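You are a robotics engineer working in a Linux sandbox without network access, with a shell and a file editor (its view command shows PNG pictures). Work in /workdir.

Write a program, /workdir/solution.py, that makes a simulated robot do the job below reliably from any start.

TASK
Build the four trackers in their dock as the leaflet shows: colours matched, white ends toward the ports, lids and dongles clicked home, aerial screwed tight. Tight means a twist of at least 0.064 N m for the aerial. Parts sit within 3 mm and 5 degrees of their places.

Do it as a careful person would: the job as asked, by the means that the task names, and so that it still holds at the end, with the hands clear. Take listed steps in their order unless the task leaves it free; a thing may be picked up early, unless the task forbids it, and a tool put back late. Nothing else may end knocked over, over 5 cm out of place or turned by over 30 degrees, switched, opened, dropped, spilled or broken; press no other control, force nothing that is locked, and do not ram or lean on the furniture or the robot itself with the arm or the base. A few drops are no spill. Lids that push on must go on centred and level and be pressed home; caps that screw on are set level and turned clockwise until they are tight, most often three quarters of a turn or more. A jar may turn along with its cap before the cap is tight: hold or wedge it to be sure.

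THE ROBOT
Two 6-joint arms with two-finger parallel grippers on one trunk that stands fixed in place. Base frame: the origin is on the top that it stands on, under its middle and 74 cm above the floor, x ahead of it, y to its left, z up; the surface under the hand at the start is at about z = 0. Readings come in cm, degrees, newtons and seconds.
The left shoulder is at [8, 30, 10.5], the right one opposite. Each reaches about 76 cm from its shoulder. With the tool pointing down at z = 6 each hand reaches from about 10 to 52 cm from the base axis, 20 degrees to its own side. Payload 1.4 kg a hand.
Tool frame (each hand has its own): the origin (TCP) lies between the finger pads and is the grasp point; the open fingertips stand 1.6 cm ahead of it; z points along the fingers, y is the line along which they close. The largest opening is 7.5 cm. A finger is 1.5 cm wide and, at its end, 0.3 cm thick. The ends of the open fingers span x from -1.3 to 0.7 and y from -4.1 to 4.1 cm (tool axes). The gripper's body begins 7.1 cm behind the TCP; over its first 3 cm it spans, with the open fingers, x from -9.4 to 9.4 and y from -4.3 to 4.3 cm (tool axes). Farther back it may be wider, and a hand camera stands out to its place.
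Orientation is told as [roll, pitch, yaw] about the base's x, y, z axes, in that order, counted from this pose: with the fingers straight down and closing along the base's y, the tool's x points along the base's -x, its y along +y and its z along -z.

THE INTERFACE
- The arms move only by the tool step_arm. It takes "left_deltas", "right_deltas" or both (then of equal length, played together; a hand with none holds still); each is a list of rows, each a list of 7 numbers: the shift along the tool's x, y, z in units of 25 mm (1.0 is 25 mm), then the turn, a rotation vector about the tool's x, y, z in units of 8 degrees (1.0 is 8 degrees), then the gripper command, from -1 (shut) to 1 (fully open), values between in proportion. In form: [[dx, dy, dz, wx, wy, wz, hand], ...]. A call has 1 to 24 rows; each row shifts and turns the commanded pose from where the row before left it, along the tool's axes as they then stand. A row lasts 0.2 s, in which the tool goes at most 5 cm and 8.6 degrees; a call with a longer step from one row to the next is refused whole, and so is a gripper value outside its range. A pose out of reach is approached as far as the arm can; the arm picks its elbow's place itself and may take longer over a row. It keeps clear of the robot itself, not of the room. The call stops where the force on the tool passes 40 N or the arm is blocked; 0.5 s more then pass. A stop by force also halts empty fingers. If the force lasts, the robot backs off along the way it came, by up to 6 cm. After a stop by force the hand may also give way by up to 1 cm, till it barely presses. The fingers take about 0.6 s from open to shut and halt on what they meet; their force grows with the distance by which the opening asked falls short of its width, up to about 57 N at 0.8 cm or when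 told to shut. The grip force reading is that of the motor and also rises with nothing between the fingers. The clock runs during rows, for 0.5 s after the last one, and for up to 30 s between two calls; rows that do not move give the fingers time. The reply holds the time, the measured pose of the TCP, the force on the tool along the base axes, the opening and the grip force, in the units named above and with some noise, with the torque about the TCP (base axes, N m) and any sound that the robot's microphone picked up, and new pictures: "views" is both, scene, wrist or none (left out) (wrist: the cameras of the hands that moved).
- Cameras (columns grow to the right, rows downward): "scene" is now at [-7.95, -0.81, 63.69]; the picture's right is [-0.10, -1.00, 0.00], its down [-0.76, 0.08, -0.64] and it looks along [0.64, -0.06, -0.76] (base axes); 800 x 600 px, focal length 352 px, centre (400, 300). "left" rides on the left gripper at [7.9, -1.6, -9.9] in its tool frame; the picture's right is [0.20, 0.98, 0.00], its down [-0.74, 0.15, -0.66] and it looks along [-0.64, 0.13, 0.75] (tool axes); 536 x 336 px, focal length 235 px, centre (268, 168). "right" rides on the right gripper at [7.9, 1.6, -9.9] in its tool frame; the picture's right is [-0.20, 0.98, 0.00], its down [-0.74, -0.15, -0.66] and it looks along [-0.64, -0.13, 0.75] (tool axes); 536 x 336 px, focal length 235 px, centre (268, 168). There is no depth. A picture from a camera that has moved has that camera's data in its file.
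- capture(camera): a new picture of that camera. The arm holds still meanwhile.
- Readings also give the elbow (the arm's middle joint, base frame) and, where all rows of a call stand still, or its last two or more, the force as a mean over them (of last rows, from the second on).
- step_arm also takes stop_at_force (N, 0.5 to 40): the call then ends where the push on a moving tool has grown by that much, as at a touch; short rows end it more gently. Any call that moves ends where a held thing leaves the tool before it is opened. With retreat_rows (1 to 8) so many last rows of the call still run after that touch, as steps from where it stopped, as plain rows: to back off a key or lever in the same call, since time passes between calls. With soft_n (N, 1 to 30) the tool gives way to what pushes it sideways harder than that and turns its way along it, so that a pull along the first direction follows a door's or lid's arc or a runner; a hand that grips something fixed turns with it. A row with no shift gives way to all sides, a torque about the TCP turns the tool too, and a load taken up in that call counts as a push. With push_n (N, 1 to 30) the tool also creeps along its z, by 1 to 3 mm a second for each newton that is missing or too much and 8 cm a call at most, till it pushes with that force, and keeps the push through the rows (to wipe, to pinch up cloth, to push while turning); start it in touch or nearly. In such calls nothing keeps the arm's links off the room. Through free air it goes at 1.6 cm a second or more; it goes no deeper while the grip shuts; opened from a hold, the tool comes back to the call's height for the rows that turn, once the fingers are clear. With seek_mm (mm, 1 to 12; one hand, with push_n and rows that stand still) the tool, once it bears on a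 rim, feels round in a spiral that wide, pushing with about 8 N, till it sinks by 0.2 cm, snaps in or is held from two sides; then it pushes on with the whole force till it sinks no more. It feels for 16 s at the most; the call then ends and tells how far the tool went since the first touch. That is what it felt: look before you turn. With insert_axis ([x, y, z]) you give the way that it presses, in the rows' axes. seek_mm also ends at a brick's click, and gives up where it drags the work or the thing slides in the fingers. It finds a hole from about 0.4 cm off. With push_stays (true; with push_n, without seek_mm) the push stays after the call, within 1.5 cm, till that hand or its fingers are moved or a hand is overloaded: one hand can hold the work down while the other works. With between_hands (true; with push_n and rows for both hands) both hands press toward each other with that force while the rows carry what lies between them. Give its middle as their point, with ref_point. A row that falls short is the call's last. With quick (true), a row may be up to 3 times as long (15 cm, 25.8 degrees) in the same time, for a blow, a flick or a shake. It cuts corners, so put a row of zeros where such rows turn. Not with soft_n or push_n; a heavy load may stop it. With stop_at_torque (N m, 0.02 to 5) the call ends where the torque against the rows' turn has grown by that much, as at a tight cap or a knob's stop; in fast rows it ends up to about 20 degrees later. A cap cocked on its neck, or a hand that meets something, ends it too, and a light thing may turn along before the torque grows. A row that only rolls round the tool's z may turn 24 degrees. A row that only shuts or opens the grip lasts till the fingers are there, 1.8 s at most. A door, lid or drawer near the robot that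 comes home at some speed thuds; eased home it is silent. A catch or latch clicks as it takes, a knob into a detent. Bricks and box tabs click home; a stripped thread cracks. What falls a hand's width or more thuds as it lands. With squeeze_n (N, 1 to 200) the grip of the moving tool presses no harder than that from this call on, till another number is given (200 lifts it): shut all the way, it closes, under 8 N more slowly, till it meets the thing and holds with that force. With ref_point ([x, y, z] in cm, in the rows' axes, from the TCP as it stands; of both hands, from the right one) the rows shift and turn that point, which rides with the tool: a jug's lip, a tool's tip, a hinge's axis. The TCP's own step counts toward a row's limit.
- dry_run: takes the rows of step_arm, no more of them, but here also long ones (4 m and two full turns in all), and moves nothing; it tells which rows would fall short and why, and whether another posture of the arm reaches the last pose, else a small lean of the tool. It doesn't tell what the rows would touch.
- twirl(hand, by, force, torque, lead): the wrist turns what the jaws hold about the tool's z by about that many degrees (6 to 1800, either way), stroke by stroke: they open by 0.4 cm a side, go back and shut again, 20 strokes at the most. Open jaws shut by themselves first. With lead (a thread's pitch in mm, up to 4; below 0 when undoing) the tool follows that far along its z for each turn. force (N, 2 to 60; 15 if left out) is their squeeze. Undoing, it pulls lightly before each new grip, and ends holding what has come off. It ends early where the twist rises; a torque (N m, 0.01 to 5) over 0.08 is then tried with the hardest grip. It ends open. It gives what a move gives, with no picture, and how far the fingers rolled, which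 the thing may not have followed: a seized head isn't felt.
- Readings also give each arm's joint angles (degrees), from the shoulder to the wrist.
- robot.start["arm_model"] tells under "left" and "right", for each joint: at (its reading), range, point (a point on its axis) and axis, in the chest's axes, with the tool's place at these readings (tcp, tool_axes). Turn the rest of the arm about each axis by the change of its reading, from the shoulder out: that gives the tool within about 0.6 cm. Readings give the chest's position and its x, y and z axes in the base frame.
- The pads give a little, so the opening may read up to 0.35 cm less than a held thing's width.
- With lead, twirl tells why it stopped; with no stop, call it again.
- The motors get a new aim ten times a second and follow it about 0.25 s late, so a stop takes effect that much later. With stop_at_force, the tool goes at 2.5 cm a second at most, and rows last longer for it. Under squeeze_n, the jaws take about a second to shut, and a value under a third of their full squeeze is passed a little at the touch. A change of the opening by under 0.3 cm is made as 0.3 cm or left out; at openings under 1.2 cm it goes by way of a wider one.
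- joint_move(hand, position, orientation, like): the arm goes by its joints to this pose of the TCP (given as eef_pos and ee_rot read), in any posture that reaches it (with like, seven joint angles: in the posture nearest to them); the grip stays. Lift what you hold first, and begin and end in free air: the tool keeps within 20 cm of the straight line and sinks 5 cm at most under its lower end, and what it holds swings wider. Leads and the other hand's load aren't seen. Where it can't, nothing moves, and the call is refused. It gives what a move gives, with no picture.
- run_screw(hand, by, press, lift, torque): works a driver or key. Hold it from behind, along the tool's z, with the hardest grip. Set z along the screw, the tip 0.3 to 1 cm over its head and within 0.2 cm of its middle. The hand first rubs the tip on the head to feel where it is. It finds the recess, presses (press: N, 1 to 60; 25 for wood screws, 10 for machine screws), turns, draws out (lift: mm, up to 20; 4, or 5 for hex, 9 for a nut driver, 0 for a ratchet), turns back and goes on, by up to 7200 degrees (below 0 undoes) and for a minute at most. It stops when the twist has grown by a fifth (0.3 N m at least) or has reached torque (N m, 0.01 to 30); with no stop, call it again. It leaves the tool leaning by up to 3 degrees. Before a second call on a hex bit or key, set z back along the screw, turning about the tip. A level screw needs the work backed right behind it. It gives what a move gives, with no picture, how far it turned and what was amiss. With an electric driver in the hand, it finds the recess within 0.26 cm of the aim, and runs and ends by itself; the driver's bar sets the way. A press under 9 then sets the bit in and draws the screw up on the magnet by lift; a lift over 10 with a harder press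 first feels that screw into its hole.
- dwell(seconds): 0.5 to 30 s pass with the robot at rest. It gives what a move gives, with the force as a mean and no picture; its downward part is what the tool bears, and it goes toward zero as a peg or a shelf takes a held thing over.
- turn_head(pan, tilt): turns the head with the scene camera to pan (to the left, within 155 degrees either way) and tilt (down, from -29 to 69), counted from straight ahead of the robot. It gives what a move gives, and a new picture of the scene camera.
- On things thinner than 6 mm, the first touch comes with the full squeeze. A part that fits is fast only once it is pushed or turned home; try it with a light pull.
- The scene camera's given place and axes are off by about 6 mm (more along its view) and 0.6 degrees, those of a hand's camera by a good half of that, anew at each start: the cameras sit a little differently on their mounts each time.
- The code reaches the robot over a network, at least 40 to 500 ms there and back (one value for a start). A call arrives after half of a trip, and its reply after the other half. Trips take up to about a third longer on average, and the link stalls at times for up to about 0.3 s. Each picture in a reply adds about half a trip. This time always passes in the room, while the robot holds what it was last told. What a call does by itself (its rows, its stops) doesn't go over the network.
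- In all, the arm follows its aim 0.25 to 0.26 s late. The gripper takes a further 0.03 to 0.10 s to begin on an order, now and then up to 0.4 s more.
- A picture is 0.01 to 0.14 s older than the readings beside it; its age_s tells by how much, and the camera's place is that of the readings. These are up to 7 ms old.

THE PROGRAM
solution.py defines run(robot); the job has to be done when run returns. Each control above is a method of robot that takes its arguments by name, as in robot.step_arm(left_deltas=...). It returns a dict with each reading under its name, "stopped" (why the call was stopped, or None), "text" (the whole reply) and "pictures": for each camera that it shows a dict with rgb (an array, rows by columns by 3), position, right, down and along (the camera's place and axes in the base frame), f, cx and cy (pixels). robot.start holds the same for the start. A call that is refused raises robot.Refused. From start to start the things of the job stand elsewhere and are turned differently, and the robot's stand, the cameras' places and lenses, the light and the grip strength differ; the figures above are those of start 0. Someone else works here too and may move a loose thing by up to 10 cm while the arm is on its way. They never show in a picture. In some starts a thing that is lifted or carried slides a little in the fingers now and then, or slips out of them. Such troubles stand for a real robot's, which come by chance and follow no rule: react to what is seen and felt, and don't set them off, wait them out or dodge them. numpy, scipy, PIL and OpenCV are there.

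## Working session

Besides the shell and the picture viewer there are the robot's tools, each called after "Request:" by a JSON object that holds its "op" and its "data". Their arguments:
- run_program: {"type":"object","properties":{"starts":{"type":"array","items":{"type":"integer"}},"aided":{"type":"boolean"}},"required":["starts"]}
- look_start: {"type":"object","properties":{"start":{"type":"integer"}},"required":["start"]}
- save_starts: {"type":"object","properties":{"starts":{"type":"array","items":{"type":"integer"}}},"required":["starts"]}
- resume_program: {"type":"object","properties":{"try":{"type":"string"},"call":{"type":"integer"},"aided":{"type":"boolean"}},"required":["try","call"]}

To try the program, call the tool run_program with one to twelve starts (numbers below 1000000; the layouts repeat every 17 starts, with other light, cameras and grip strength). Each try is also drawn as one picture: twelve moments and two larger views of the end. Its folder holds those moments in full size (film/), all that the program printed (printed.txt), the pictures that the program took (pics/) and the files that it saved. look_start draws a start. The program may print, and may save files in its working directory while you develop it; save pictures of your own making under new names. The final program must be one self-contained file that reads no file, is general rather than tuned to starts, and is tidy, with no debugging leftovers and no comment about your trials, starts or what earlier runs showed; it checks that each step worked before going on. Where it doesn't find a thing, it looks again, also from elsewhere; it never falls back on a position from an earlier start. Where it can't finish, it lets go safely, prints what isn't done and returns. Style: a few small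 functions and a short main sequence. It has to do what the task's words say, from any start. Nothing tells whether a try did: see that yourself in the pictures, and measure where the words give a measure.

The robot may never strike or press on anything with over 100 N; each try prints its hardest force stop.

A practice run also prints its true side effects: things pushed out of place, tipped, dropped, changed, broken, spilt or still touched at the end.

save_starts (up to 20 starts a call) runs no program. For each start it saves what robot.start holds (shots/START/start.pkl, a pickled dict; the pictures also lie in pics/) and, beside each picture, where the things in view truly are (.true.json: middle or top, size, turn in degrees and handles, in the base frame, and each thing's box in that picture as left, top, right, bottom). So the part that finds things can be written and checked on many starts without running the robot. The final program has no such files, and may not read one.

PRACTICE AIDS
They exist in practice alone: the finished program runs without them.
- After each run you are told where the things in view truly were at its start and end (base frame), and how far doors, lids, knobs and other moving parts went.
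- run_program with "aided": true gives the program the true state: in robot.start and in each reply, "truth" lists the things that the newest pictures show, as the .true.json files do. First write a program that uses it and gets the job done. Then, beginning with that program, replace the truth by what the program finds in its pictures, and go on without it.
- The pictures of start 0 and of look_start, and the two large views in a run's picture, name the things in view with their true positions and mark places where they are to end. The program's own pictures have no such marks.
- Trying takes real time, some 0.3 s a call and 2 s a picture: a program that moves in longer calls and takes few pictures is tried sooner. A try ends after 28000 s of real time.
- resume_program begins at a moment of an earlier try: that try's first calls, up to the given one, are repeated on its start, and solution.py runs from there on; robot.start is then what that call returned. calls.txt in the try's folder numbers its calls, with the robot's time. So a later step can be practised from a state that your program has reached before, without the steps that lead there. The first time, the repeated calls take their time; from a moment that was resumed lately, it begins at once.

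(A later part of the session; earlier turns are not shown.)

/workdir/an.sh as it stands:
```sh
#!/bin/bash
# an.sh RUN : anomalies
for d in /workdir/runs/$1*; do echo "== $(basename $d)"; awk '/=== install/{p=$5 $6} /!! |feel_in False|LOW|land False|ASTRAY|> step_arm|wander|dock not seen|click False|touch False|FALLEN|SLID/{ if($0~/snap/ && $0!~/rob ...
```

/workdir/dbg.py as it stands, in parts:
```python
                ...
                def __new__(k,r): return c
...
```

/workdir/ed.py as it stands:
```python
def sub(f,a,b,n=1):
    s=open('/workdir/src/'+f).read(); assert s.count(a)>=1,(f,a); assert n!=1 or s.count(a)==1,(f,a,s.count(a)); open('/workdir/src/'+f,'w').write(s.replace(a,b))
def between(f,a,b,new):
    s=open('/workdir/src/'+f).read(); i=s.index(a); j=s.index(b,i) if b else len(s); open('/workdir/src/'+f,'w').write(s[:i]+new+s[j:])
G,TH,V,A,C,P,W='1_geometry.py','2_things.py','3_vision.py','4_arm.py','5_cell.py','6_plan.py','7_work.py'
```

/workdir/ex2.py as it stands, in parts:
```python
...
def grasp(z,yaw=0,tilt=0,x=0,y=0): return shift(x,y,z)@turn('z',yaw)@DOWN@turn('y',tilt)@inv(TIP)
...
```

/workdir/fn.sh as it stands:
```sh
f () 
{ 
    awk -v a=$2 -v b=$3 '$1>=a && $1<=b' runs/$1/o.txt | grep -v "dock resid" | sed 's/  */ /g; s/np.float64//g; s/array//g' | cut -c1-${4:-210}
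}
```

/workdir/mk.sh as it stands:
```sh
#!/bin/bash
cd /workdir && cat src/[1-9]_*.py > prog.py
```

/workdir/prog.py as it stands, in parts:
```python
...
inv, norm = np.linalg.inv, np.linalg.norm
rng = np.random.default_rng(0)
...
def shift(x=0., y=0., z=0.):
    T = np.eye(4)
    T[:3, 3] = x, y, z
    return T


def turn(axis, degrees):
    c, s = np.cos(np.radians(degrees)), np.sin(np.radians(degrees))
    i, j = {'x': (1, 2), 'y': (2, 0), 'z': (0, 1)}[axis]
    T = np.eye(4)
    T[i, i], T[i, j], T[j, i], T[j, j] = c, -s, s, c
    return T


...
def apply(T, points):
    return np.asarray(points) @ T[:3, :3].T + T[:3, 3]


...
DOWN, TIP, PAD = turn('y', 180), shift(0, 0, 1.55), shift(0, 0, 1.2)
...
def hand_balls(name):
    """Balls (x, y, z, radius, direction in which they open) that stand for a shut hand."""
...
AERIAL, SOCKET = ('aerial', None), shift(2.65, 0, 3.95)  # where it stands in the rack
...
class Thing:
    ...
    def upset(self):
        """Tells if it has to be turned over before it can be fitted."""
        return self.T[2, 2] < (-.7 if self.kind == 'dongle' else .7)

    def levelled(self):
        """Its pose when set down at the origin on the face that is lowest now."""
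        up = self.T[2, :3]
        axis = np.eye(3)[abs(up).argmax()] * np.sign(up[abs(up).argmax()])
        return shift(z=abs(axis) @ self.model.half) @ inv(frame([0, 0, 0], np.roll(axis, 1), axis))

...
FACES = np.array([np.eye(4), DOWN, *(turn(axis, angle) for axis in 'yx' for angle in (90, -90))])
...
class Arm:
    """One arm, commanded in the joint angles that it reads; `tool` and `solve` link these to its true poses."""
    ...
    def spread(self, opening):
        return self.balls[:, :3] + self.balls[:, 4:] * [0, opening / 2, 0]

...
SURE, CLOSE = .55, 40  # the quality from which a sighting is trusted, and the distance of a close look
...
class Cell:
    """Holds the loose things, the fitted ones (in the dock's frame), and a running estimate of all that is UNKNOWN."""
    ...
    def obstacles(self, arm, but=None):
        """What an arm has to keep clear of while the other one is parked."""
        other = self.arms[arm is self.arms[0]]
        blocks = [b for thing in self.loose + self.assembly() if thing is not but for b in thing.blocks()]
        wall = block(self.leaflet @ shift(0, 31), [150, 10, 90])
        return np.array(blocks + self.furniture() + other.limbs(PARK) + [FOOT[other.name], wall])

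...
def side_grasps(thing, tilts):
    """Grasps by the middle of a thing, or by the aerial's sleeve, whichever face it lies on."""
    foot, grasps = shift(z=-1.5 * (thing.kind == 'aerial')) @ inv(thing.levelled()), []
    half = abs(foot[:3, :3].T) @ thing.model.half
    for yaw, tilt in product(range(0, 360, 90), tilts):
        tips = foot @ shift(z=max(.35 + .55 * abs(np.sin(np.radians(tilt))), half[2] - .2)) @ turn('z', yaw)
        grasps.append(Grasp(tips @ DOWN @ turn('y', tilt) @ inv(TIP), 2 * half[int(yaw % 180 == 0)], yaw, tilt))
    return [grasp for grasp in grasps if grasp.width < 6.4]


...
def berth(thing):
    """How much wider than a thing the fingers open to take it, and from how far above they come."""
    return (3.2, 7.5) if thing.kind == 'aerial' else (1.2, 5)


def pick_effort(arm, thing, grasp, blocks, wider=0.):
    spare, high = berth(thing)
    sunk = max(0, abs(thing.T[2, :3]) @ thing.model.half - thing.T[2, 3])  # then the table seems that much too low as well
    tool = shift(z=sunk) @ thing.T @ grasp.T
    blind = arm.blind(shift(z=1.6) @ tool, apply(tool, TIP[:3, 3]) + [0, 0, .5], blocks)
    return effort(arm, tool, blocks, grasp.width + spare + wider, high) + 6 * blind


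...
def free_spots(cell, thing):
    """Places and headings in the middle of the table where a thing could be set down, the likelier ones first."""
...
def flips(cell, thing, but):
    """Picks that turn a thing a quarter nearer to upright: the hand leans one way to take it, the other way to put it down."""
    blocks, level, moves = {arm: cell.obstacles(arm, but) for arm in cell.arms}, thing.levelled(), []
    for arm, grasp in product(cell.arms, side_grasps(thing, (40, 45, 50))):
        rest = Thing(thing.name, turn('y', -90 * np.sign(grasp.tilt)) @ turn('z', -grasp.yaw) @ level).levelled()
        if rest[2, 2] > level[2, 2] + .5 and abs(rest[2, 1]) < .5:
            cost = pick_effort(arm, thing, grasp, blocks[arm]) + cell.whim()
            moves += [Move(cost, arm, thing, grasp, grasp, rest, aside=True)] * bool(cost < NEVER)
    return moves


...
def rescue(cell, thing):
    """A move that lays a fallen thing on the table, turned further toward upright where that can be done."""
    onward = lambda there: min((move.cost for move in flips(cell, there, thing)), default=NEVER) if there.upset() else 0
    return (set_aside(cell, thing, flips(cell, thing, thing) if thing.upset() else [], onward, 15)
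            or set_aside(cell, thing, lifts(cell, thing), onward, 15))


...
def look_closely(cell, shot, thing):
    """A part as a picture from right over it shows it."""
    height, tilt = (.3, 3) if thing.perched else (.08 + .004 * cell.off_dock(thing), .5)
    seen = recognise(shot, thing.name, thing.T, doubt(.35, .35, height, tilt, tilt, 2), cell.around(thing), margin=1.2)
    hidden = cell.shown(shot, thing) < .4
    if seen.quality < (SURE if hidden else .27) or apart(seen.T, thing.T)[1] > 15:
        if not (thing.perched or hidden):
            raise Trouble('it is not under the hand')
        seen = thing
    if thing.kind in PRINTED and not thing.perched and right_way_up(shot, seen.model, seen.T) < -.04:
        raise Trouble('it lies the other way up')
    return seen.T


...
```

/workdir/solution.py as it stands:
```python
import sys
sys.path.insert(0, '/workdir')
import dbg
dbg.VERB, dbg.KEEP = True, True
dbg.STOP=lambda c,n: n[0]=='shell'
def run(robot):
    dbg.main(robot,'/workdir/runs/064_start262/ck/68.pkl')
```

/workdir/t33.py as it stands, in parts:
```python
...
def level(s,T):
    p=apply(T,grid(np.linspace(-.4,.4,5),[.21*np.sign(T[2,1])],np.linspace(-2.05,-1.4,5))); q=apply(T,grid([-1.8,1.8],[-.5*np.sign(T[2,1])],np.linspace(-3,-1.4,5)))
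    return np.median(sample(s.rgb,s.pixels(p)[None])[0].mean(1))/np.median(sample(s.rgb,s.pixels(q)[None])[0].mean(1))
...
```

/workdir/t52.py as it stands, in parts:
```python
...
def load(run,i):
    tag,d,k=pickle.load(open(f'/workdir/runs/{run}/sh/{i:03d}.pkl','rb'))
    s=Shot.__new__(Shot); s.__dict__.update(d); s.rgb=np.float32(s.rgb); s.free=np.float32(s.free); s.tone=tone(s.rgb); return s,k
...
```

View /workdir/v/a.png

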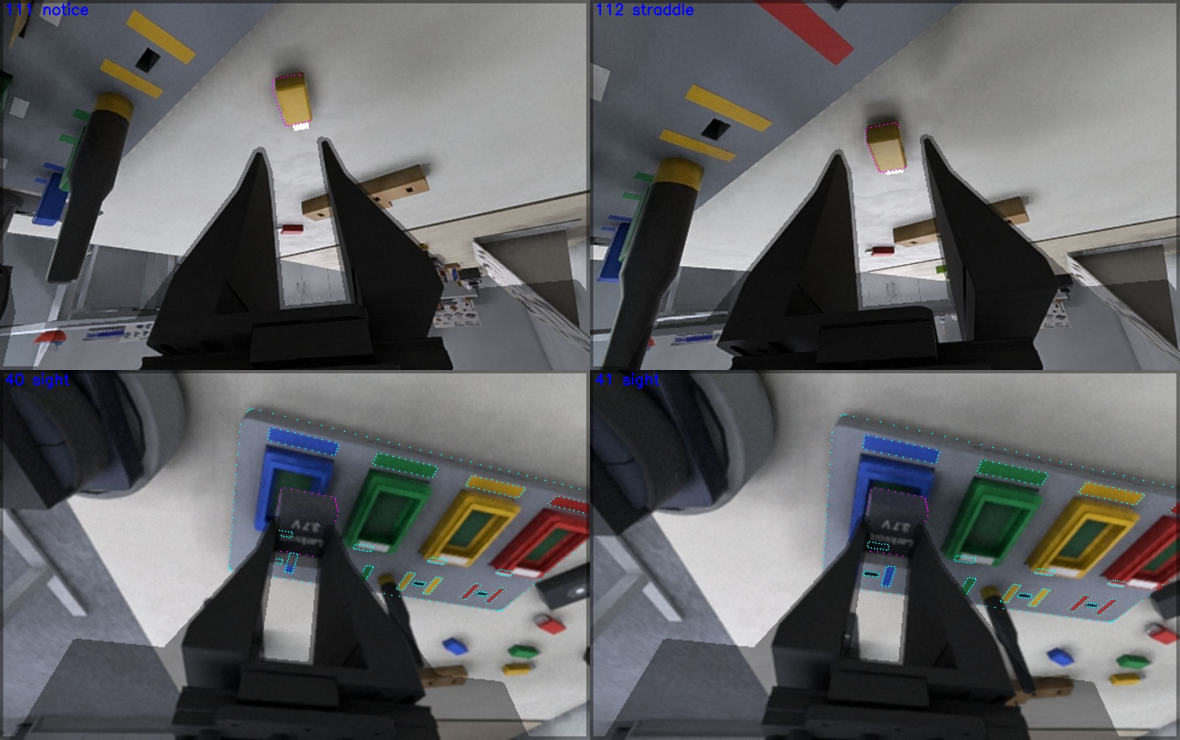

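```bash
cd /workdir && for d in runs/05[5-9]*_start* runs/06*_start*; do [ -f $d/o.txt ] && awk -v d=$(basename $d) '/=== install/{p=$5 $6} /straddle q0\.[0-3]/{s=$0; gsub(/ +/," ",s); gsub(/[(),\x27]/,"",p); getline n; print d,p,s,(n~/!!/?"RAISED":"")}' $d/o.txt; done | cut -c1-150
```

```text
055_start232 donglered  305 942 straddle q0.33 mm [-0.6, -0.0, 0.3] deg [-0.0, -0.1, 0.0] im99 RAISED
055_start232 donglered  322 1009 straddle q0.36 mm [-0.4, 0.2, 0.9] deg [0.0, 0.6, -0.0] im105 
057_start241 dongleyellow  440 1420 straddle q0.17 mm [0.4, -1.2, -1.0] deg [0.2, 0.1, -0.1] im144 
059_start248 batteryNone  162 535 straddle q0.00 mm [-0.0, -0.0, 0.0] deg [0.0, 0.0, 0.0] im47 RAISED
059_start248 donglegreen  524 1628 straddle q0.35 mm [-0.5, 0.0, -0.7] deg [-0.0, 0.1, 0.0] im205 
059_start249 donglered  293 892 straddle q0.39 mm [-1.7, -1.0, 0.2] deg [-0.1, 0.1, -0.0] im98 
060_start254 lidNone  197 647 straddle q0.00 mm [0.0, -0.0, 0.0] deg [0.0, -0.0, 0.0] im65 RAISED
064_start258 batteryNone  224 759 straddle q0.00 mm [0.0, 0.0, 0.0] deg [0.0, -0.0, -0.0] im72 RAISED
064_start258 dongleyellow  388 1225 straddle q0.00 mm [0.0, 0.0, -0.0] deg [0.0, 0.0, 0.0] im123 
064_start267 dongleyellow  371 1161 straddle q0.23 mm [-0.4, 0.2, -1.5] deg [-0.0, -0.8, -0.0] im112 RAISED
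064_start270 donglered  392 1149 straddle q0.39 mm [-0.6, 0.6, 0.9] deg [0.1, 0.1, 0.0] im118 
```

```bash
cd /workdir && python3 - <<'EOF'
from ed import *
sub(W,"(SURE if hidden else .27)","(SURE if hidden else .18)")
EOF
./mk.sh; for d in runs/04[4-9]*_start* runs/05*_start* runs/06*_start*; do [ -f $d/o.txt ] && n=$(grep -c "PRINT.*slipped" $d/o.txt) && [ $n -gt 0 ] && echo -n "$(basename $d):$n:sab$(grep -c SABOTAGE $d/o.txt) "; done; echo; cat sab_solution.py
```

```text
045_start221:12:sab11 045_start222:9:sab9 046_start223:1:sab0 046_start224:1:sab0 046_start234:2:sab0 049_start234:1:sab0 052_start221:2:sab0 052_start229:2:sab0 053_start222:1:sab0 055_start234:1:sab0 055_start235:2:sab0 055_start236:1:sab0 057_start239:1:sab0 057_start242:2:sab0 059_start243:4:sab0 059_start247:2:sab0 060_start251:2:sab0 
import sys, os
sys.path.insert(0, '/workdir')
import dbg
dbg.VERB, dbg.KEEP = False, True
dbg.SAB['p'] = 1
dbg.SAB['rng'] = dbg.np.random.default_rng(int(os.getcwd()[-3:]))
def run(robot):
    dbg.main(robot)
```

```bash
cd /workdir && sed -i 's/dbg.VERB, dbg.KEEP = False, True/dbg.VERB, dbg.KEEP = True, True/' sab_solution.py && cp sab_solution.py solution.py; df -h /workdir | tail -1
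```

```text
/dev/vda        252G   22G   60G  28% /
```

Request:
{"op": "run_program", "data": {"starts": [255,257,259,260], "aided": true}}

```text
start 255: the program ran to its end; ended at 2740 s after 980 calls; force stops 0; side effects: none; picture: runs/066_start255/film.png
truly, at the start (base frame, cm): charging dock middle [28.6, -16.1, 1.8], turned -172.0 degrees; red tracker shell middle [44.8, 1.7, 1.0], turned -11.0 degrees; battery middle [20.7, 28.2, 0.8], turned 116.0 degrees; yellow tracker shell middle [36.3, 0.0, 1.0], turned -15.0 degrees; battery middle [32.7, 11.1, 0.8], turned -128.0 degrees; green tracker shell middle [30.3, 28.0, 1.0], turned -135.0 degrees; battery middle [39.0, 25.7, 0.8], turned -97.0 degrees; blue tracker shell middle [39.7, 35.3, 1.0], turned 149.0 degrees; battery middle [16.1, 8.8, 0.8], turned 122.0 degrees; tracker lid middle [25.8, -30.3, 0.7], turned -66.0 degrees; red dongle middle [35.5, -36.2, 0.6], turned 174.0 degrees; yellow dongle middle [43.5, -29.7, 0.6], turned -172.0 degrees; tracker lid middle [60.3, -38.8, 0.7], turned 59.0 degrees; green dongle middle [52.0, -36.7, 0.6], turned -174.0 degrees; tracker lid middle [49.0, -54.0, 0.7], turned 9.0 degrees; blue dongle middle [49.4, -45.0, 0.6], turned 43.0 degrees
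truly, at the end (base frame, cm): charging dock middle [28.6, -16.2, 1.8], turned -172.0 degrees; red tracker shell middle [38.7, -12.5, 3.0], turned -172.0 degrees; yellow tracker shell middle [31.7, -13.4, 3.0], turned -172.0 degrees; green tracker shell middle [24.9, -14.5, 3.0], turned -172.0 degrees; blue tracker shell middle [17.8, -15.5, 3.0], turned -172.0 degrees; tracker lid middle [17.8, -15.5, 4.3], turned 9.0 degrees; red dongle middle [39.5, -19.0, 3.8], turned -171.0 degrees; tracker lid middle [24.9, -14.5, 4.3], turned -172.0 degrees; yellow dongle middle [32.7, -20.0, 3.8], turned -171.0 degrees; tracker lid middle [38.7, -12.5, 4.3], turned -172.0 degrees; green dongle middle [25.7, -21.0, 3.8], turned -171.0 degrees; tracker lid middle [31.7, -13.4, 4.3], turned 9.0 degrees; blue dongle middle [18.8, -22.0, 3.8], turned 8.0 degrees; aerial middle [29.2, -20.5, 6.9], turned 54.0 degrees; dongle holder middle [35.3, -48.6, 0.9], turned -92.0 degrees
89 Trying again: it has slipped from the fingers.
141 Trying again: it has slipped from the fingers.
192 Trying again: it has slipped from the fingers.
230 Trying again: it has slipped from the fingers.
276 Trying again: it has slipped from the fingers.
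294 Trying again: the fingers did not close on it.
313 Trying again: the fingers did not close on it.
364 Trying again: it has slipped from the fingers.
407 Trying again: it has slipped from the fingers.
455 Trying again: it has slipped from the fingers.
505 Trying again: it has slipped from the fingers.
549 Trying again: it has slipped from the fingers.
600 Trying again: it has slipped from the fingers.
657 Trying again: it has slipped from the fingers.
689 Trying again: it has slipped from the fingers.
766 Trying again: it has slipped from the fingers.
827 Trying again: it has slipped from the fingers.
917 Trying again: it has slipped from the fingers.
980 All four trackers are built.
calls 980 fitted 17 real 1492s

start 257: the program ran to its end; ended at 4586 s after 1349 calls; force stops 0; side effects: none; picture: runs/066_start257/film.png
truly, at the start (base frame, cm): charging dock middle [37.2, 30.4, 1.8], turned -93.0 degrees; red tracker shell middle [19.9, 33.7, 1.0], turned 80.0 degrees; battery middle [26.4, 44.8, 0.8], turned -172.0 degrees; yellow tracker shell middle [21.8, 68.1, 1.0], turned 107.0 degrees; battery middle [31.5, 53.3, 0.8], turned 86.0 degrees; green tracker shell middle [38.2, 52.1, 1.0], turned 4.0 degrees; battery middle [22.8, 57.6, 0.8], turned 124.0 degrees; blue tracker shell middle [19.4, 44.7, 1.0], turned 156.0 degrees; battery middle [56.0, 43.9, 0.8], turned -121.0 degrees; tracker lid middle [48.8, -21.8, 0.7], turned 78.0 degrees; red dongle middle [36.1, -6.8, 0.6], turned -50.0 degrees; tracker lid middle [31.8, 0.6, 0.7], turned -76.0 degrees; yellow dongle middle [6.2, 7.0, 0.6], turned 37.0 degrees; tracker lid middle [31.8, 9.3, 0.7], turned -152.0 degrees; green dongle middle [13.3, -3.3, 0.6], turned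 101.0 degrees; tracker lid middle [40.0, 2.8, 0.7], turned 91.0 degrees
truly, at the end (base frame, cm): charging dock middle [37.2, 30.5, 1.8], turned -93.0 degrees; red tracker shell middle [35.4, 41.0, 3.0], turned -93.0 degrees; yellow tracker shell middle [35.1, 34.1, 3.0], turned -93.0 degrees; green tracker shell middle [35.4, 26.4, 3.6], turned -141.0 degrees; blue tracker shell middle [34.5, 20.1, 3.0], turned -93.0 degrees; tracker lid middle [35.4, 41.0, 4.3], turned -92.0 degrees; red dongle middle [42.1, 40.7, 3.8], turned 88.0 degrees; tracker lid middle [35.1, 34.1, 4.3], turned -93.0 degrees; yellow dongle middle [41.8, 33.8, 3.8], turned -92.0 degrees; tracker lid middle [35.4, 26.4, 4.9], turned -141.0 degrees; green dongle middle [41.4, 26.8, 3.8], turned -93.0 degrees; tracker lid middle [34.5, 20.1, 4.3], turned -92.0 degrees; blue dongle middle [41.1, 19.8, 3.8], turned -92.0 degrees; aerial middle [41.6, 30.3, 6.9], turned 7.0 degrees; dongle holder middle [28.1, -23.6, 0.9], turned -100.0 degrees
37 Trying again: it has slipped from the fingers.
160 Trying again: it has slipped from the fingers.
209 Trying again: it has slipped from the fingers.
232 Trying again: it has slipped from the fingers.
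270 Trying again: it has slipped from the fingers.
324 Trying again: it has slipped from the fingers.
374 Trying again: it has slipped from the fingers.
426 Trying again: it has slipped from the fingers.
463 Trying again: it has slipped from the fingers.
512 Trying again: it has slipped from the fingers.
557 Trying again: it has slipped from the fingers.
578 Trying again: it has slipped from the fingers.
635 Trying again: it has slipped from the fingers.
685 Trying again: it has slipped from the fingers.
734 Trying again: it has slipped from the fingers.
766 Trying again: it has slipped from the fingers.
819 Trying again: it has slipped from the fingers.
890 Trying again: it has slipped from the fingers.
961 Trying again: it has slipped from the fingers.
1040 Trying again: it is not to be found.
1072 Trying again: it is not to be found.
1107 Trying again: it is not to be found.
1140 Trying again: it is not to be found.
1174 Trying again: it is not to be found.
1210 Trying again: it is not to be found.
1242 Trying again: it is not to be found.
1276 Trying again: it is not to be found.
1312 Trying again: it is not to be found.
1345 Stopped, because it is not to be found.
1349 Not done: green shell, green battery, green lid
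calls 1349 fitted 14 real 2443s

start 259: the program ran to its end; ended at 3242 s after 1095 calls; force stops 0; side effects: none; picture: runs/066_start259/film.png
truly, at the start (base frame, cm): charging dock middle [31.4, -15.8, 1.8], turned -86.0 degrees; red tracker shell middle [45.7, -11.1, 1.0], turned 82.0 degrees; battery middle [48.7, 25.9, 0.8], turned 35.0 degrees; yellow tracker shell middle [14.9, -3.0, 1.0], turned 108.0 degrees; battery middle [12.0, 17.0, 0.8], turned -39.0 degrees; green tracker shell middle [12.8, -13.1, 1.0], turned 34.0 degrees; battery middle [44.7, -2.4, 0.8], turned -36.0 degrees; blue tracker shell middle [46.1, 6.9, 1.0], turned -33.0 degrees; battery middle [30.0, 13.8, 0.8], turned -119.0 degrees; tracker lid middle [15.9, -22.8, 0.7], turned 65.0 degrees; red dongle middle [22.9, -52.0, 0.6], turned 24.0 degrees; tracker lid middle [27.2, -41.1, 0.7], turned 38.0 degrees; yellow dongle middle [28.6, -53.7, 0.6], turned 95.0 degrees; tracker lid middle [44.7, -32.7, 0.7], turned 80.0 degrees; green dongle middle [16.4, -30.4, 0.6], turned -165.0 degrees; tracker lid middle [45.2, -43.6, 0.7], turned -177.0 degrees
truly, at the end (base frame, cm): charging dock middle [31.4, -15.8, 1.8], turned -86.0 degrees; red tracker shell middle [28.5, -5.5, 3.0], turned -86.0 degrees; battery middle [28.3, -5.4, 3.8], turned -86.0 degrees; yellow tracker shell middle [29.0, -12.5, 3.0], turned -86.0 degrees; battery middle [28.8, -12.5, 3.8], turned -86.0 degrees; green tracker shell middle [29.5, -19.4, 3.0], turned -85.0 degrees; blue tracker shell middle [30.0, -26.5, 3.0], turned -86.0 degrees; tracker lid middle [28.5, -5.5, 4.3], turned 94.0 degrees; red dongle middle [35.0, -5.0, 3.8], turned -86.0 degrees; tracker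 lid middle [29.5, -19.4, 4.3], turned -85.0 degrees; yellow dongle middle [35.5, -12.0, 3.8], turned 94.0 degrees; tracker lid middle [29.0, -12.5, 4.3], turned 94.0 degrees; green dongle middle [36.1, -18.9, 3.8], turned 95.0 degrees; tracker lid middle [30.0, -26.5, 4.3], turned 95.0 degrees; blue dongle middle [36.6, -25.9, 3.8], turned 94.0 degrees; aerial middle [35.8, -15.4, 6.9], turned -11.0 degrees
41 Trying again: it has slipped from the fingers.
112 Trying again: it has slipped from the fingers.
174 Trying again: it has slipped from the fingers.
221 Trying again: it has slipped from the fingers.
270 Trying again: it has slipped from the fingers.
325 Trying again: it has slipped from the fingers.
362 Trying again: it has slipped from the fingers.
405 Trying again: it has slipped from the fingers.
443 Trying again: it has slipped from the fingers.
474 Trying again: the fingers did not close on it.
520 Trying again: it has slipped from the fingers.
539 Trying again: joint_move was refused: it found no way there; nothing moved.
563 Trying again: the right arm stopped: out of reach.
585 Trying again: it lies the other way up.
725 Trying again: it has slipped from the fingers.
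776 Trying again: it has slipped from the fingers.
815 Trying again: it has slipped from the fingers.
865 Trying again: it has slipped from the fingers.
881 Trying again: the right arm stopped: out of reach.
898 Trying again: the right arm stopped: out of reach.
970 Trying again: it has slipped from the fingers.
1028 Trying again: no arm can bring it to its place.
1058 Trying again: it has slipped from the fingers.
1094 All four trackers are built.
calls 1094 fitted 17 real 1697s

start 260: the program ran to its end; ended at 3398 s after 1331 calls; force stops 0; side effects: none; picture: runs/066_start260/film.png
truly, at the start (base frame, cm): charging dock middle [37.5, -19.6, 1.8], turned -77.0 degrees; red tracker shell middle [39.7, 4.2, 1.0], turned 9.0 degrees; battery middle [31.3, 4.4, 0.8], turned 60.0 degrees; yellow tracker shell middle [12.2, -12.8, 1.0], turned -174.0 degrees; battery middle [35.5, 17.9, 0.8], turned 158.0 degrees; green tracker shell middle [39.4, 29.0, 1.0], turned -16.0 degrees; battery middle [50.5, 21.9, 0.8], turned 28.0 degrees; blue tracker shell middle [9.5, 14.7, 1.0], turned -146.0 degrees; battery middle [13.9, -0.9, 0.8], turned -32.0 degrees; tracker lid middle [19.1, -43.4, 0.7], turned 84.0 degrees; red dongle middle [49.5, -64.8, 0.6], turned 75.0 degrees; tracker lid middle [28.2, -44.3, 0.7], turned -89.0 degrees; yellow dongle middle [38.9, -46.0, 0.6], turned -104.0 degrees; tracker lid middle [20.0, -22.7, 0.7], turned -119.0 degrees; green dongle middle [48.7, -51.0, 0.6], turned -106.0 degrees; tracker lid middle [8.9, -48.0, 0.7], turned -119.0 degrees
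truly, at the end (base frame, cm): charging dock middle [37.5, -19.5, 1.8], turned -77.0 degrees; red tracker shell middle [32.9, -9.8, 3.0], turned -77.0 degrees; battery middle [36.0, -23.3, 3.8], turned -77.0 degrees; yellow tracker shell middle [34.6, -16.6, 3.0], turned -77.0 degrees; battery middle [24.4, 0.2, 1.5], turned 60.0 degrees; green tracker shell middle [36.2, -23.3, 3.0], turned -77.0 degrees; battery middle [37.4, -30.3, 3.8], turned -77.0 degrees; blue tracker shell middle [37.7, -30.3, 3.0], turned -77.0 degrees; battery middle [34.4, -16.7, 3.8], turned -77.0 degrees; tracker lid middle [19.1, -43.4, 0.7], turned 84.0 degrees; red dongle middle [49.5, -64.8, 0.6], turned 75.0 degrees; tracker lid middle [28.2, -44.3, 0.7], turned -89.0 degrees; yellow dongle middle [38.9, -46.0, 0.6], turned -104.0 degrees; tracker lid middle [19.8, -23.6, 0.7], turned -113.0 degrees; green dongle middle [48.7, -51.0, 0.6], turned -106.0 degrees; tracker lid middle [8.9, -48.0, 0.7], turned -119.0 degrees
42 Trying again: it has slipped from the fingers.
136 Trying again: it has slipped from the fingers.
173 Trying again: it has slipped from the fingers.
221 Trying again: it has slipped from the fingers.
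253 Trying again: the right arm stopped: out of reach.
292 Trying again: it has slipped from the fingers.
330 Trying again: it has slipped from the fingers.
407 Trying again: it has slipped from the fingers.
442 Trying again: it lies the other way up.
485 Trying again: it has slipped from the fingers.
536 Trying again: it has slipped from the fingers.
661 Trying again: it does not get to its place.
781 Trying again: it does not get to its place.
909 Trying again: it does not get to its place.
959 Trying again: it lies the other way up.
1089 Trying again: it does not get to its place.
1137 Trying again: it lies the other way up.
1264 Trying again: it does not get to its place.
1297 Trying again: it has slipped from the fingers.
1327 Stopped, because it lies the other way up.
1331 Not done: red battery, red lid, yellow lid, green lid, blue lid, red dongle, yellow dongle, green dongle, blue dongle
calls 1331 fitted 8 real 1674s
```

```bash
cd /workdir; . ./fn.sh; f 066_start260 530 662 200 | grep -v "land True\|survey\|notice\|straddle q" | cut -c1-175 | head -60
```

```text
 531 1554 took w 2.92 of 2.96 40.9
 533 1562 SABOTAGE ('battery', None) [34.13 -7.09 7.32]
 533 1562 anchor: tool off command mm [-100.9, -7.0, -16.6] deg [-3.9, 2.7, 54.7] lean 7.2
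 535 1565 anchor: tool off command mm [21.5, -25.6, 2.3] deg [0.1, -1.2, -14.5] lean 7.2
 536 1566 !! play it has slipped from the fingers
 536 1566 !! play it has slipped from the fingers
 536 1566 !! install it has slipped from the fingers
 536 1566 PRINT Trying again: it has slipped from the fingers.
 536 1566 recover
 544 1590 FALLEN 9.5s ('battery', None) merit 0.46 table [32.08 2.87 0.79] up [ 0. 0. -1.] from [-2. 10.] true-est [1.2, 1.3, 0.2] yaw 114/116 tilt 180 im133 im134 im135
 550 1615 === install ('battery', None) -10.5 real 797s
 550 1615 plan 0.3s left ('battery', None) [32.2 2.8 0.7] q0.86 yaw 0 tilt 0 0 cost 9.3 ASIDE [27. 3.] up [-0. -0. -1.]->[ 0. 0. -1.]
 554 1632 straddle moved mm [0.8, 1.9, -0.5] deg [0.0, 0.0, -0.5] true-est [-0.6, 2.2, 0.8] yaw 114/114 tilt 180 landed mm [-0.8, -1.1, 1.0] deg [-0.2, 0.3, 0.1]
 556 1634 took w 2.90 of 2.96 40.9
 556 1634 set down [27. 3. 0.79]
 561 1644 plan 1.1s left ('battery', None) [27. 3. 0.8] q1.00 yaw 270 tilt 40 40 cost 30.2 ASIDE [22. 6.] up [ 0. 0. -1.]->[1. 0. 0.]
 569 1656 straddle moved mm [-1.5, 0.1, 0.3] deg [-0.0, 0.0, -0.3] true-est [-0.6, 0.0, 0.1] yaw -150/-150 tilt 180 landed mm [0.6, 0.1, -1.3] deg [-0.1, 0.2, 0.5]
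 571 1659 took w 3.90 of 3.96 40.5
 571 1659 set down [22. 6. 1.48]
 576 1670 plan 0.7s left ('battery', None) [22. 6. 1.5] q1.00 yaw 90 tilt 0 0 cost 8.9 ASIDE [27. 0.] up [1. 0. 0.]->[1. 0. 0.]
 579 1678 straddle moved mm [-0.0, -1.2, 0.0] deg [0.1, -0.0, 0.0] true-est [-0.4, 2.0, 0.5] yaw 120/144 tilt 90 landed mm [0.6, 0.7, 0.4] deg [-0.1, -0.1, 0.3]
 581 1681 took w 1.52 of 1.57 39.0
 581 1681 set down [27. 0. 1.48]
 586 1692 plan 0.5s left ('battery', None) [27. 0. 1.5] q1.00 yaw 0 tilt 0 0 cost 9.8 ASIDE [29.5 0. ] up [1. 0. 0.]->[1. 0. 0.]
 590 1701 straddle moved mm [-0.1, 0.7, 1.7] deg [0.5, -0.1, 0.1] true-est [-0.5, 1.8, 0.7] yaw -120/99 tilt 90 landed mm [-1.1, -0.5, 0.3] deg [-0.3, -0.2, 0.1]
 592 1704 took w 3.92 of 3.96 40.7
 592 1704 set down [29.5 0. 1.48]
 597 1713 plan 0.5s right ('battery', None) [29.5 0. 1.5] q1.00 yaw 90 tilt -8 -8 cost 9.4 ASIDE [27. 0.] up [1. 0. 0.]->[1. 0. 0.]
 601 1726 straddle moved mm [-0.4, -0.2, -2.1] deg [-0.3, -0.0, 0.0] true-est [-1.4, 1.6, 1.3] yaw -30/-58 tilt 90 landed mm [-0.3, -0.3, -0.0] deg [0.0, -0.4, -0.0]
 603 1728 took w 1.52 of 1.57 38.2
 603 1728 set down [27. 0. 1.48]
 608 1735 plan 1.5s right ('battery', None) [27. 0. 1.5] q1.00 yaw 180 tilt 0 0 cost 10.4 ASIDE [27. 0.] up [1. 0. 0.]->[1. 0. 0.]
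 611 1743 straddle moved mm [-0.4, -0.1, -1.3] deg [-0.2, 0.1, -0.1] true-est [-0.3, 1.7, 0.8] yaw -30/-35 tilt 90 landed mm [-0.7, 0.5, 0.4] deg [0.2, 0.1, -0.1]
 613 1746 took w 3.92 of 3.96 40.9
 613 1746 set down [27. 0. 1.48]
 618 1756 plan 0.5s right ('battery', None) [27. 0. 1.5] q1.00 yaw 90 tilt 0 0 cost 9.6 ASIDE [27. 0.] up [1. 0. 0.]->[1. 0. 0.]
 621 1765 straddle moved mm [-0.2, -0.3, -0.0] deg [-0.2, -0.0, 0.0] true-est [-0.4, 2.2, 0.8] yaw -150/148 tilt 90 landed mm [-1.2, -1.9, -0.2] deg [0.0, 0.0, 0.0]
 623 1768 took w 1.52 of 1.57 38.1
 623 1768 set down [27. 0. 1.48]
 629 1780 plan 0.5s right ('battery', None) [27. 0. 1.5] q1.00 yaw 0 tilt 0 0 cost 8.8 ASIDE [27. 0.] up [1. 0. 0.]->[1. 0. 0.]
 632 1788 straddle moved mm [0.0, 0.4, -0.2] deg [-0.2, -0.1, 0.0] true-est [-0.7, 2.2, 0.1] yaw 30/-140 tilt 90 landed mm [-0.3, 0.1, -0.0] deg [0.0, -0.2, 0.2]
 634 1791 took w 3.92 of 3.96 40.6
 634 1791 set down [27. 0. 1.48]
 639 1799 plan 0.8s left ('battery', None) [27. 0. 1.5] q1.00 yaw 0 tilt 0 0 cost 8.9 ASIDE [29.5 0. ] up [1. 0. 0.]->[1. 0. 0.]
 643 1812 straddle moved mm [-0.1, 0.8, -1.2] deg [0.2, -0.1, -0.0] true-est [-1.2, 2.0, 0.4] yaw 1/162 tilt 90 landed mm [0.8, -0.6, 0.1] deg [0.2, 0.0, -0.1]
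 645 1814 took w 3.92 of 3.96 40.9
 645 1814 set down [29.5 0. 1.48]
 650 1824 plan 0.6s right ('battery', None) [29.5 0. 1.5] q1.00 yaw 180 tilt 0 0 cost 9.4 ASIDE [27. 0.] up [1. 0. 0.]->[1. 0. 0.]
 654 1838 straddle moved mm [-0.2, 0.0, 0.4] deg [-0.3, 0.1, -0.0] true-est [-1.1, 2.1, 0.5] yaw -120/-118 tilt 90 landed mm [0.7, -0.1, 0.3] deg [0.0, -0.5, 0.1]
 656 1841 took w 3.92 of 3.96 40.7
 656 1841 set down [27. 0. 1.48]
 661 1850 !! install it does not get to its place
 661 1850 PRINT Trying again: it does not get to its place.
 661 1850 recover
```

```bash
cd /workdir && export OMP_NUM_THREADS=1 && ls runs/066_start260/ck | tr '\n' ' '; cat > off.py <<'EOF'
"""offline cell from a checkpoint"""
import pickle,time,sys
from prog import *
np.set_printoptions(precision=2,suppress=True,linewidth=200)
def cell_at(run,n):
    d,arms,(loose,fitted),_=pickle.load(open(f'/workdir/runs/{run}/ck/{n}.pkl','rb')); c=Cell.__new__(Cell); c.__dict__.update(d,arms=[],loose=[Thing(*t[:3]) for t in loose],fitted=[Thing(*t[:3]) for t in fitted],focus=None,distrusted=[],visited=[])
    for t,u in zip(c.loose,loose): t.perched=u[3]
    for a in arms:
        x=Arm.__new__(Arm); x.__dict__.update(a,cell=c,balls=hand_balls(a['name'])); c.arms.append(x)
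    return c
EOF
cat > t54.py <<'EOF'
from off import *
c=cell_at('066_start260',sys.argv[1]); t=[t for t in c.loose if t.kind=='battery'][0]; print(t.T)
t.T=shift(27,0)@turn('z',30)@t.levelled()
for yaw in range(0,360,45):
    t.T=shift(27,0)@turn('z',yaw)@t.levelled()
    P=flips(c,t,t); print(yaw,[(m.arm.name[0],m.grasp.yaw,m.grasp.tilt,round(m.cost)) for m in P])
    for m in P:
        B=c.obstacles(m.arm,t); L=[pick_effort(m.arm,Thing(t.name,s@m.goal),m.final,B) for s in free_spots(c,t)[:300]]
        print('    ',m.grasp.tilt,round(min(L)),(m.goal@m.final.T@TIP)[:3,3],(m.goal@m.final.T)[:3,2],m.goal[2,:3])
EOF
python3 t54.py $(ls runs/066_start260/ck | sed 's/.pkl//' | sort -n | awk '$1>661' | head -1)
```

```text
1103.pkl 1150.pkl 126.pkl 1278.pkl 1311.pkl 151.pkl 164.pkl 187.pkl 200.pkl 235.pkl 268.pkl 283.pkl 306.pkl 31.pkl 320.pkl 344.pkl 397.pkl 422.pkl 458.pkl 471.pkl 499.pkl 524.pkl 55.pkl 550.pkl 676.pkl 795.pkl 925.pkl 974.pkl [[-0.02  0.5  -0.87 26.92]
 [ 0.    0.87  0.5  -0.01]
 [ 1.    0.01 -0.02  1.37]
 [ 0.    0.    0.    1.  ]]
0 [('l', 180, 40, 10), ('r', 180, 40, 8)]
     40 1086 [ 0.   -0.2   0.79] [ 0.   -0.77 -0.64] [0. 0. 1.]
     40 1075 [ 0.   -0.2   0.79] [ 0.   -0.77 -0.64] [0. 0. 1.]
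45 [('l', 180, 40, 11)]
     40 1086 [ 0.   -0.2   0.79] [ 0.   -0.77 -0.64] [0. 0. 1.]
90 []
135 []
180 []
225 [('l', 180, 40, 11)]
     40 1086 [ 0.   -0.2   0.79] [ 0.   -0.77 -0.64] [0. 0. 1.]
270 []
315 [('r', 180, 40, 13)]
     40 1075 [ 0.   -0.2   0.79] [ 0.   -0.77 -0.64] [0. 0. 1.]
```

```bash
cd /workdir && export OMP_NUM_THREADS=1 && python3 - <<'EOF'
from ed import *
sub(P,"        tips = foot @ shift(z=max(.35 + .55 * abs(np.sin(np.radians(tilt))), half[2] - .2)) @ turn('z', yaw)\n",
"        tips = foot @ shift(z=max(.35 + .55 * abs(np.sin(np.radians(tilt))), half[2] - .2, 2 * half[2] - 1.1)) @ turn('z', yaw)\n")
EOF
./mk.sh; cat > t55.py <<'EOF'
from off import *
c=cell_at(sys.argv[1],sys.argv[2]); c.setbacks=1
for name in [('battery',None),('lid',None),('shell','red'),('dongle','red'),AERIAL]:
    for F in FACES[1:]:
        t=Thing(name,F); t.T=shift(22,12)@turn('z',rng.uniform(0,360))@t.levelled(); o=[]
        if not t.upset() or (name==AERIAL and t.T[2,2]<-.5): continue
        c.loose=[u for u in c.loose if norm(u.T[:2,3]-[22,12])>9]
        for i in range(7):
            if not t.upset(): break
            m=rescue(c,t)
            if not m: o.append('NONE'); break
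            o.append('%s%d(%.0f)%s'%(m.arm.name[0],m.grasp.tilt,m.cost,m.goal[2,:3].round().astype(int))); t=Thing(name,m.goal)
        print(name[0],F[2,:3].round().astype(int),*o,flush=True)
EOF
python3 t55.py 066_start260 676; . ./fn.sh;  f 066_start260 405 460 200 | grep -v "land True\|survey\|notice\|anchor" | cut -c1-175 | head -30
```

```text
battery [ 0  0 -1] l0(12)[ 0  0 -1] l40(32)[-1  0  0] r45(24)[0 0 1]
battery [-1  0  0] l45(20)[0 0 1]
battery [1 0 0] l45(20)[0 0 1]
battery [0 1 0] l0(14)[0 1 0] l0(10)[0 1 0] r0(10)[0 1 0] l0(10)[0 1 0] l0(9)[0 1 0] l50(21)[0 0 1]
battery [ 0 -1  0] l0(13)[ 0 -1  0] l0(13)[ 0 -1  0] l45(23)[0 0 1]
lid [ 0  0 -1] l40(30)[1 0 0] l8(10)[1 0 0] l45(20)[0 0 1]
lid [-1  0  0] l0(8)[-1  0  0] l0(10)[-1  0  0] l45(28)[0 0 1]
lid [1 0 0] l0(11)[1 0 0] r45(25)[0 0 1]
lid [0 1 0] l0(11)[0 1 0] l50(21)[0 0 1]
lid [ 0 -1  0] r0(10)[ 0 -1  0] r45(27)[0 0 1]
shell [ 0  0 -1] l8(12)[ 0  0 -1] r40(32)[1 0 0] l45(21)[0 0 1]
shell [-1  0  0] l45(22)[0 0 1]
shell [1 0 0] l0(11)[1 0 0] l50(24)[0 0 1]
shell [0 1 0] l45(20)[0 0 1]
shell [ 0 -1  0] l0(9)[ 0 -1  0] l50(21)[0 0 1]
dongle [ 0  0 -1] l0(8)[ 0  0 -1] l45(20)[-1  0  0]
aerial [-1  0  0] r40(22)[0 0 1]
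aerial [1 0 0] l8(14)[1 0 0] l40(20)[0 0 1]
aerial [0 1 0] l-8(12)[0 1 0] r40(24)[0 0 1]
aerial [ 0 -1  0] l40(23)[0 0 1]
 407 1222 !! play it has slipped from the fingers
 407 1222 !! install it has slipped from the fingers
 407 1222 PRINT Trying again: it has slipped from the fingers.
 407 1222 recover
 416 1248 FALLEN 6.8s ('battery', None) merit 0.13 perched [ 18.93 -17.31 1.18] up [ 0.05 -0.59 -0.8 ] from [-14. -3.] true-est [-2.3, 0.1, 8.2] yaw -72/-68 tilt 90 im97 im98 
 422 1271 === install ('battery', None) -3.5 real 620s
 422 1271 plan 0.6s right ('battery', None) [ 18.9 -17.3 1.2] q0.70 yaw 0 tilt 16 16 cost 12.5 ASIDE [27. 3.] up [ 0. -0.6 -0.8]->[ 0. 0. -1.]
 424 1282 straddle q0.53 mm [-0.3, 5.3, 0.1] deg [0.8, -0.5, 1.2] im101
 428 1287 land False 3 open 5.4 mm [-3.7, 3.9, 5.5] deg [-1.5, -1.8, 0.5] z/cmd 8.8/-2.2/12N 7.1/-8.9/22N -3.7/-14.3/0N -3.7/-11.7/6N
 429 1289 straddle q0.41 mm [2.7, 0.0, 0.2] deg [-0.1, 1.3, -88.5] im102
 430 1291 straddle moved mm [-0.0, 0.0, -0.0] deg [-0.0, -0.0, 0.0] true-est [-3.3, 3.1, 8.2] yaw -71/-68 tilt 90 landed mm [-0.1, -2.0, -0.8] deg [-0.1, 0.1, -0.0]
 432 1294 took w 2.92 of 2.96 41.2
 432 1294 set down [27. 3. 0.79]
 437 1304 plan 1.1s left ('battery', None) [27. 3. 0.8] q1.00 yaw 270 tilt 40 40 cost 30.0 ASIDE [29.5 12. ] up [ 0. 0. -1.]->[1. 0. 0.]
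 440 1315 plan 0.7s left ('battery', None) [27. 3.2 0.8] q0.94 yaw 90 tilt 40 40 cost 29.2 ASIDE [17. 6.] up [-0. 0. -1.]->[-1. 0. 0.]
 442 1320 straddle q0.89 mm [1.2, -0.1, 0.3] deg [0.0, -0.0, -0.1] im105
 442 1320 !! straddle it lies the other way up
 442 1320 !! take it lies the other way up
 442 1320 !! install it lies the other way up
 442 1320 PRINT Trying again: it lies the other way up.
 442 1320 recover
 452 1346 FALLEN 6.3s ('battery', None) merit 0.65 table [27.03 3.07 0.79] up [0. 0. 1.] from [ 0. -0.] true-est [-0.3, 1.3, 0.2] yaw -149/-149 tilt 0 im106 im107 im108
 458 1368 === install ('battery', None) -3.5 real 667s
 458 1368 plan 0.4s right ('battery', None) [27.1 3.1 0.7] q0.89 yaw 180 tilt -8 -8 cost 1.3 [-3.5 -2.4] 
 460 1379 straddle q0.86 mm [-0.5, 0.9, 0.6] deg [-0.1, -0.0, 0.1] im110
```

```bash
cd /workdir && export OMP_NUM_THREADS=1 && python3 - <<'EOF'
from ed import *
sub(P,"""        if rest[2, 2] > level[2, 2] + .5 and abs(rest[2, 1]) < .5:
""","""        lowest = min(apply(rest @ grasp.T, arm.spread(grasp.width + berth(thing)[0]))[:, 2] - arm.balls[:, 3])
        if rest[2, 2] > level[2, 2] + .5 and abs(rest[2, 1]) < .5 and lowest > -.04:
""")
EOF
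./mk.sh; python3 t55.py 066_start260 676; . ./fn.sh;  f 066_start257 955 1010 200 | grep -v "land True\|notice\|anchor" | cut -c1-185 | head -50
```

```text
battery [ 0  0 -1] l0(12)[ 0  0 -1] l40(35)[-1  0  0] r45(23)[0 0 1]
battery [-1  0  0] l45(24)[0 0 1]
battery [1 0 0] r45(23)[0 0 1]
battery [0 1 0] l-8(11)[0 1 0] r45(20)[0 0 1]
battery [ 0 -1  0] l0(11)[ 0 -1  0] l50(22)[0 0 1]
lid [ 0  0 -1] l40(31)[1 0 0] r45(20)[0 0 1]
lid [-1  0  0] l45(23)[0 0 1]
lid [1 0 0] l45(20)[0 0 1]
lid [0 1 0] l0(13)[0 1 0] r45(24)[0 0 1]
lid [ 0 -1  0] l50(21)[0 0 1]
shell [ 0  0 -1] l40(32)[-1  0  0] r50(20)[0 0 1]
shell [-1  0  0] l0(14)[-1  0  0] l45(23)[0 0 1]
shell [1 0 0] l0(11)[1 0 0] l45(21)[0 0 1]
shell [0 1 0] l-8(15)[0 1 0] l50(24)[0 0 1]
shell [ 0 -1  0] l50(21)[0 0 1]
dongle [ 0  0 -1] l45(20)[-1  0  0]
aerial [-1  0  0] l0(11)[-1  0  0] r40(20)[0 0 1]
aerial [1 0 0] l0(13)[1 0 0] l40(26)[0 0 1]
aerial [0 1 0] l40(22)[0 0 1]
aerial [ 0 -1  0] l40(21)[0 0 1]
 955 2937 touch True 6
 956 2938 gauge 1.00 mm [-0.0, -16.2, 19.0] deg [-86.4, 0.1, 0.0] true-est in dock [0.2, 1.5, 0.6] tilt 1/1 im238 held [0.55 0. 2.87] tilt -8
 958 2946 > step_arm None ['heard: thud'] {'left': [0.4, -0.6, 0.4]}
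 958 2946 SABOTAGE ('dongle', 'red') [42.72 40.31 10.97]
 961 2949 !! play it has slipped from the fingers
 961 2949 !! install it has slipped from the fingers
 961 2949 PRINT Trying again: it has slipped from the fingers.
 961 2949 recover
 969 2972 FALLEN 9.0s ('dongle', 'red') merit 0.65 table [42.1 46.81 0.59] up [ 0. -1. 0.] from [-1. 7.] true-est [-6.0, 4.9, 0.1] yaw 167/-12 tilt 90 im239 im240 im241
 975 3000 survey 3 dock mm [4.0, 4.1, 0.0] deg [0.0, 0.0, -0.0] rdon:0.83 rac:0.82 lid:0.56
 975 3000 === install ('dongle', 'red') -10.5 real 1566s
 975 3000 plan 0.3s left ('dongle', 'red') [42.5 48.1 0.6] q0.83 yaw 270 tilt 78 -8 cost 6.1 [-10.5 4.4] 
 976 3013 plan 0.2s left ('dongle', 'red') [41.9 47.1 0.6] q0.88 yaw 90 tilt -90 -16 cost 8.7 [-10.5 4.4] 
 978 3018 straddle q0.91 mm [-0.1, 0.1, -0.0] deg [-0.0, 0.1, 0.0] im244
 980 3022 straddle moved mm [-0.1, 0.1, -0.0] deg [-0.0, 0.1, 0.0] true-est [-4.2, 3.0, 0.4] yaw 167/-13 tilt 90 landed mm [0.2, 0.5, -0.1] deg [0.4, -0.0, 0.2]
 982 3025 took w 1.70 of 1.78 39.0
 995 3052 touch True 6
 996 3053 gauge 0.86 mm [0.3, 17.5, 16.0] deg [77.1, 0.1, 0.1] true-est in dock [-0.5, 1.2, 0.4] tilt 1/3 im245 held [ 0.02 -0.03 3.05] tilt -13
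 998 3061 sight 1.00 mm [-0.0, -1.9, 0.7] deg [-3.7, 0.0, -0.0] true-est in dock [-0.7, 1.6, 0.5] tilt 3/3 im246 
 999 3064 sight 1.00 mm [-0.0, 0.0, 0.1] deg [0.1, -0.0, 0.0] true-est in dock [-0.1, -0.2, 0.2] tilt 1/1 im247 
1000 3066 sight 1.00 mm [0.0, -0.0, -0.0] deg [-0.1, -0.1, 0.0] true-est in dock [-0.0, 0.7, -0.2] tilt 0/0 im248 
1002 3078 feel_in True mm [0.7, -1.3, 5.4] deg [-0.2, -0.2, 0.1] push 3.5
1004 3082 > step_arm None ['heard: snap'] {'left': [0.3, -0.5, 16.0]}
1005 3084 click True 2 mm [1.0, -0.7, -1.0] deg [-0.7, -0.5, 0.0]
1008 3088 INSPECT ('dongle', 'red') ok agreed 0.97 mm [0.4, -0.8, -0.5] deg [-0.7, -0.0, 0.0] TRUE off [0.6, -0.4, -1.0] yaw -179 tilt 0 im249
```

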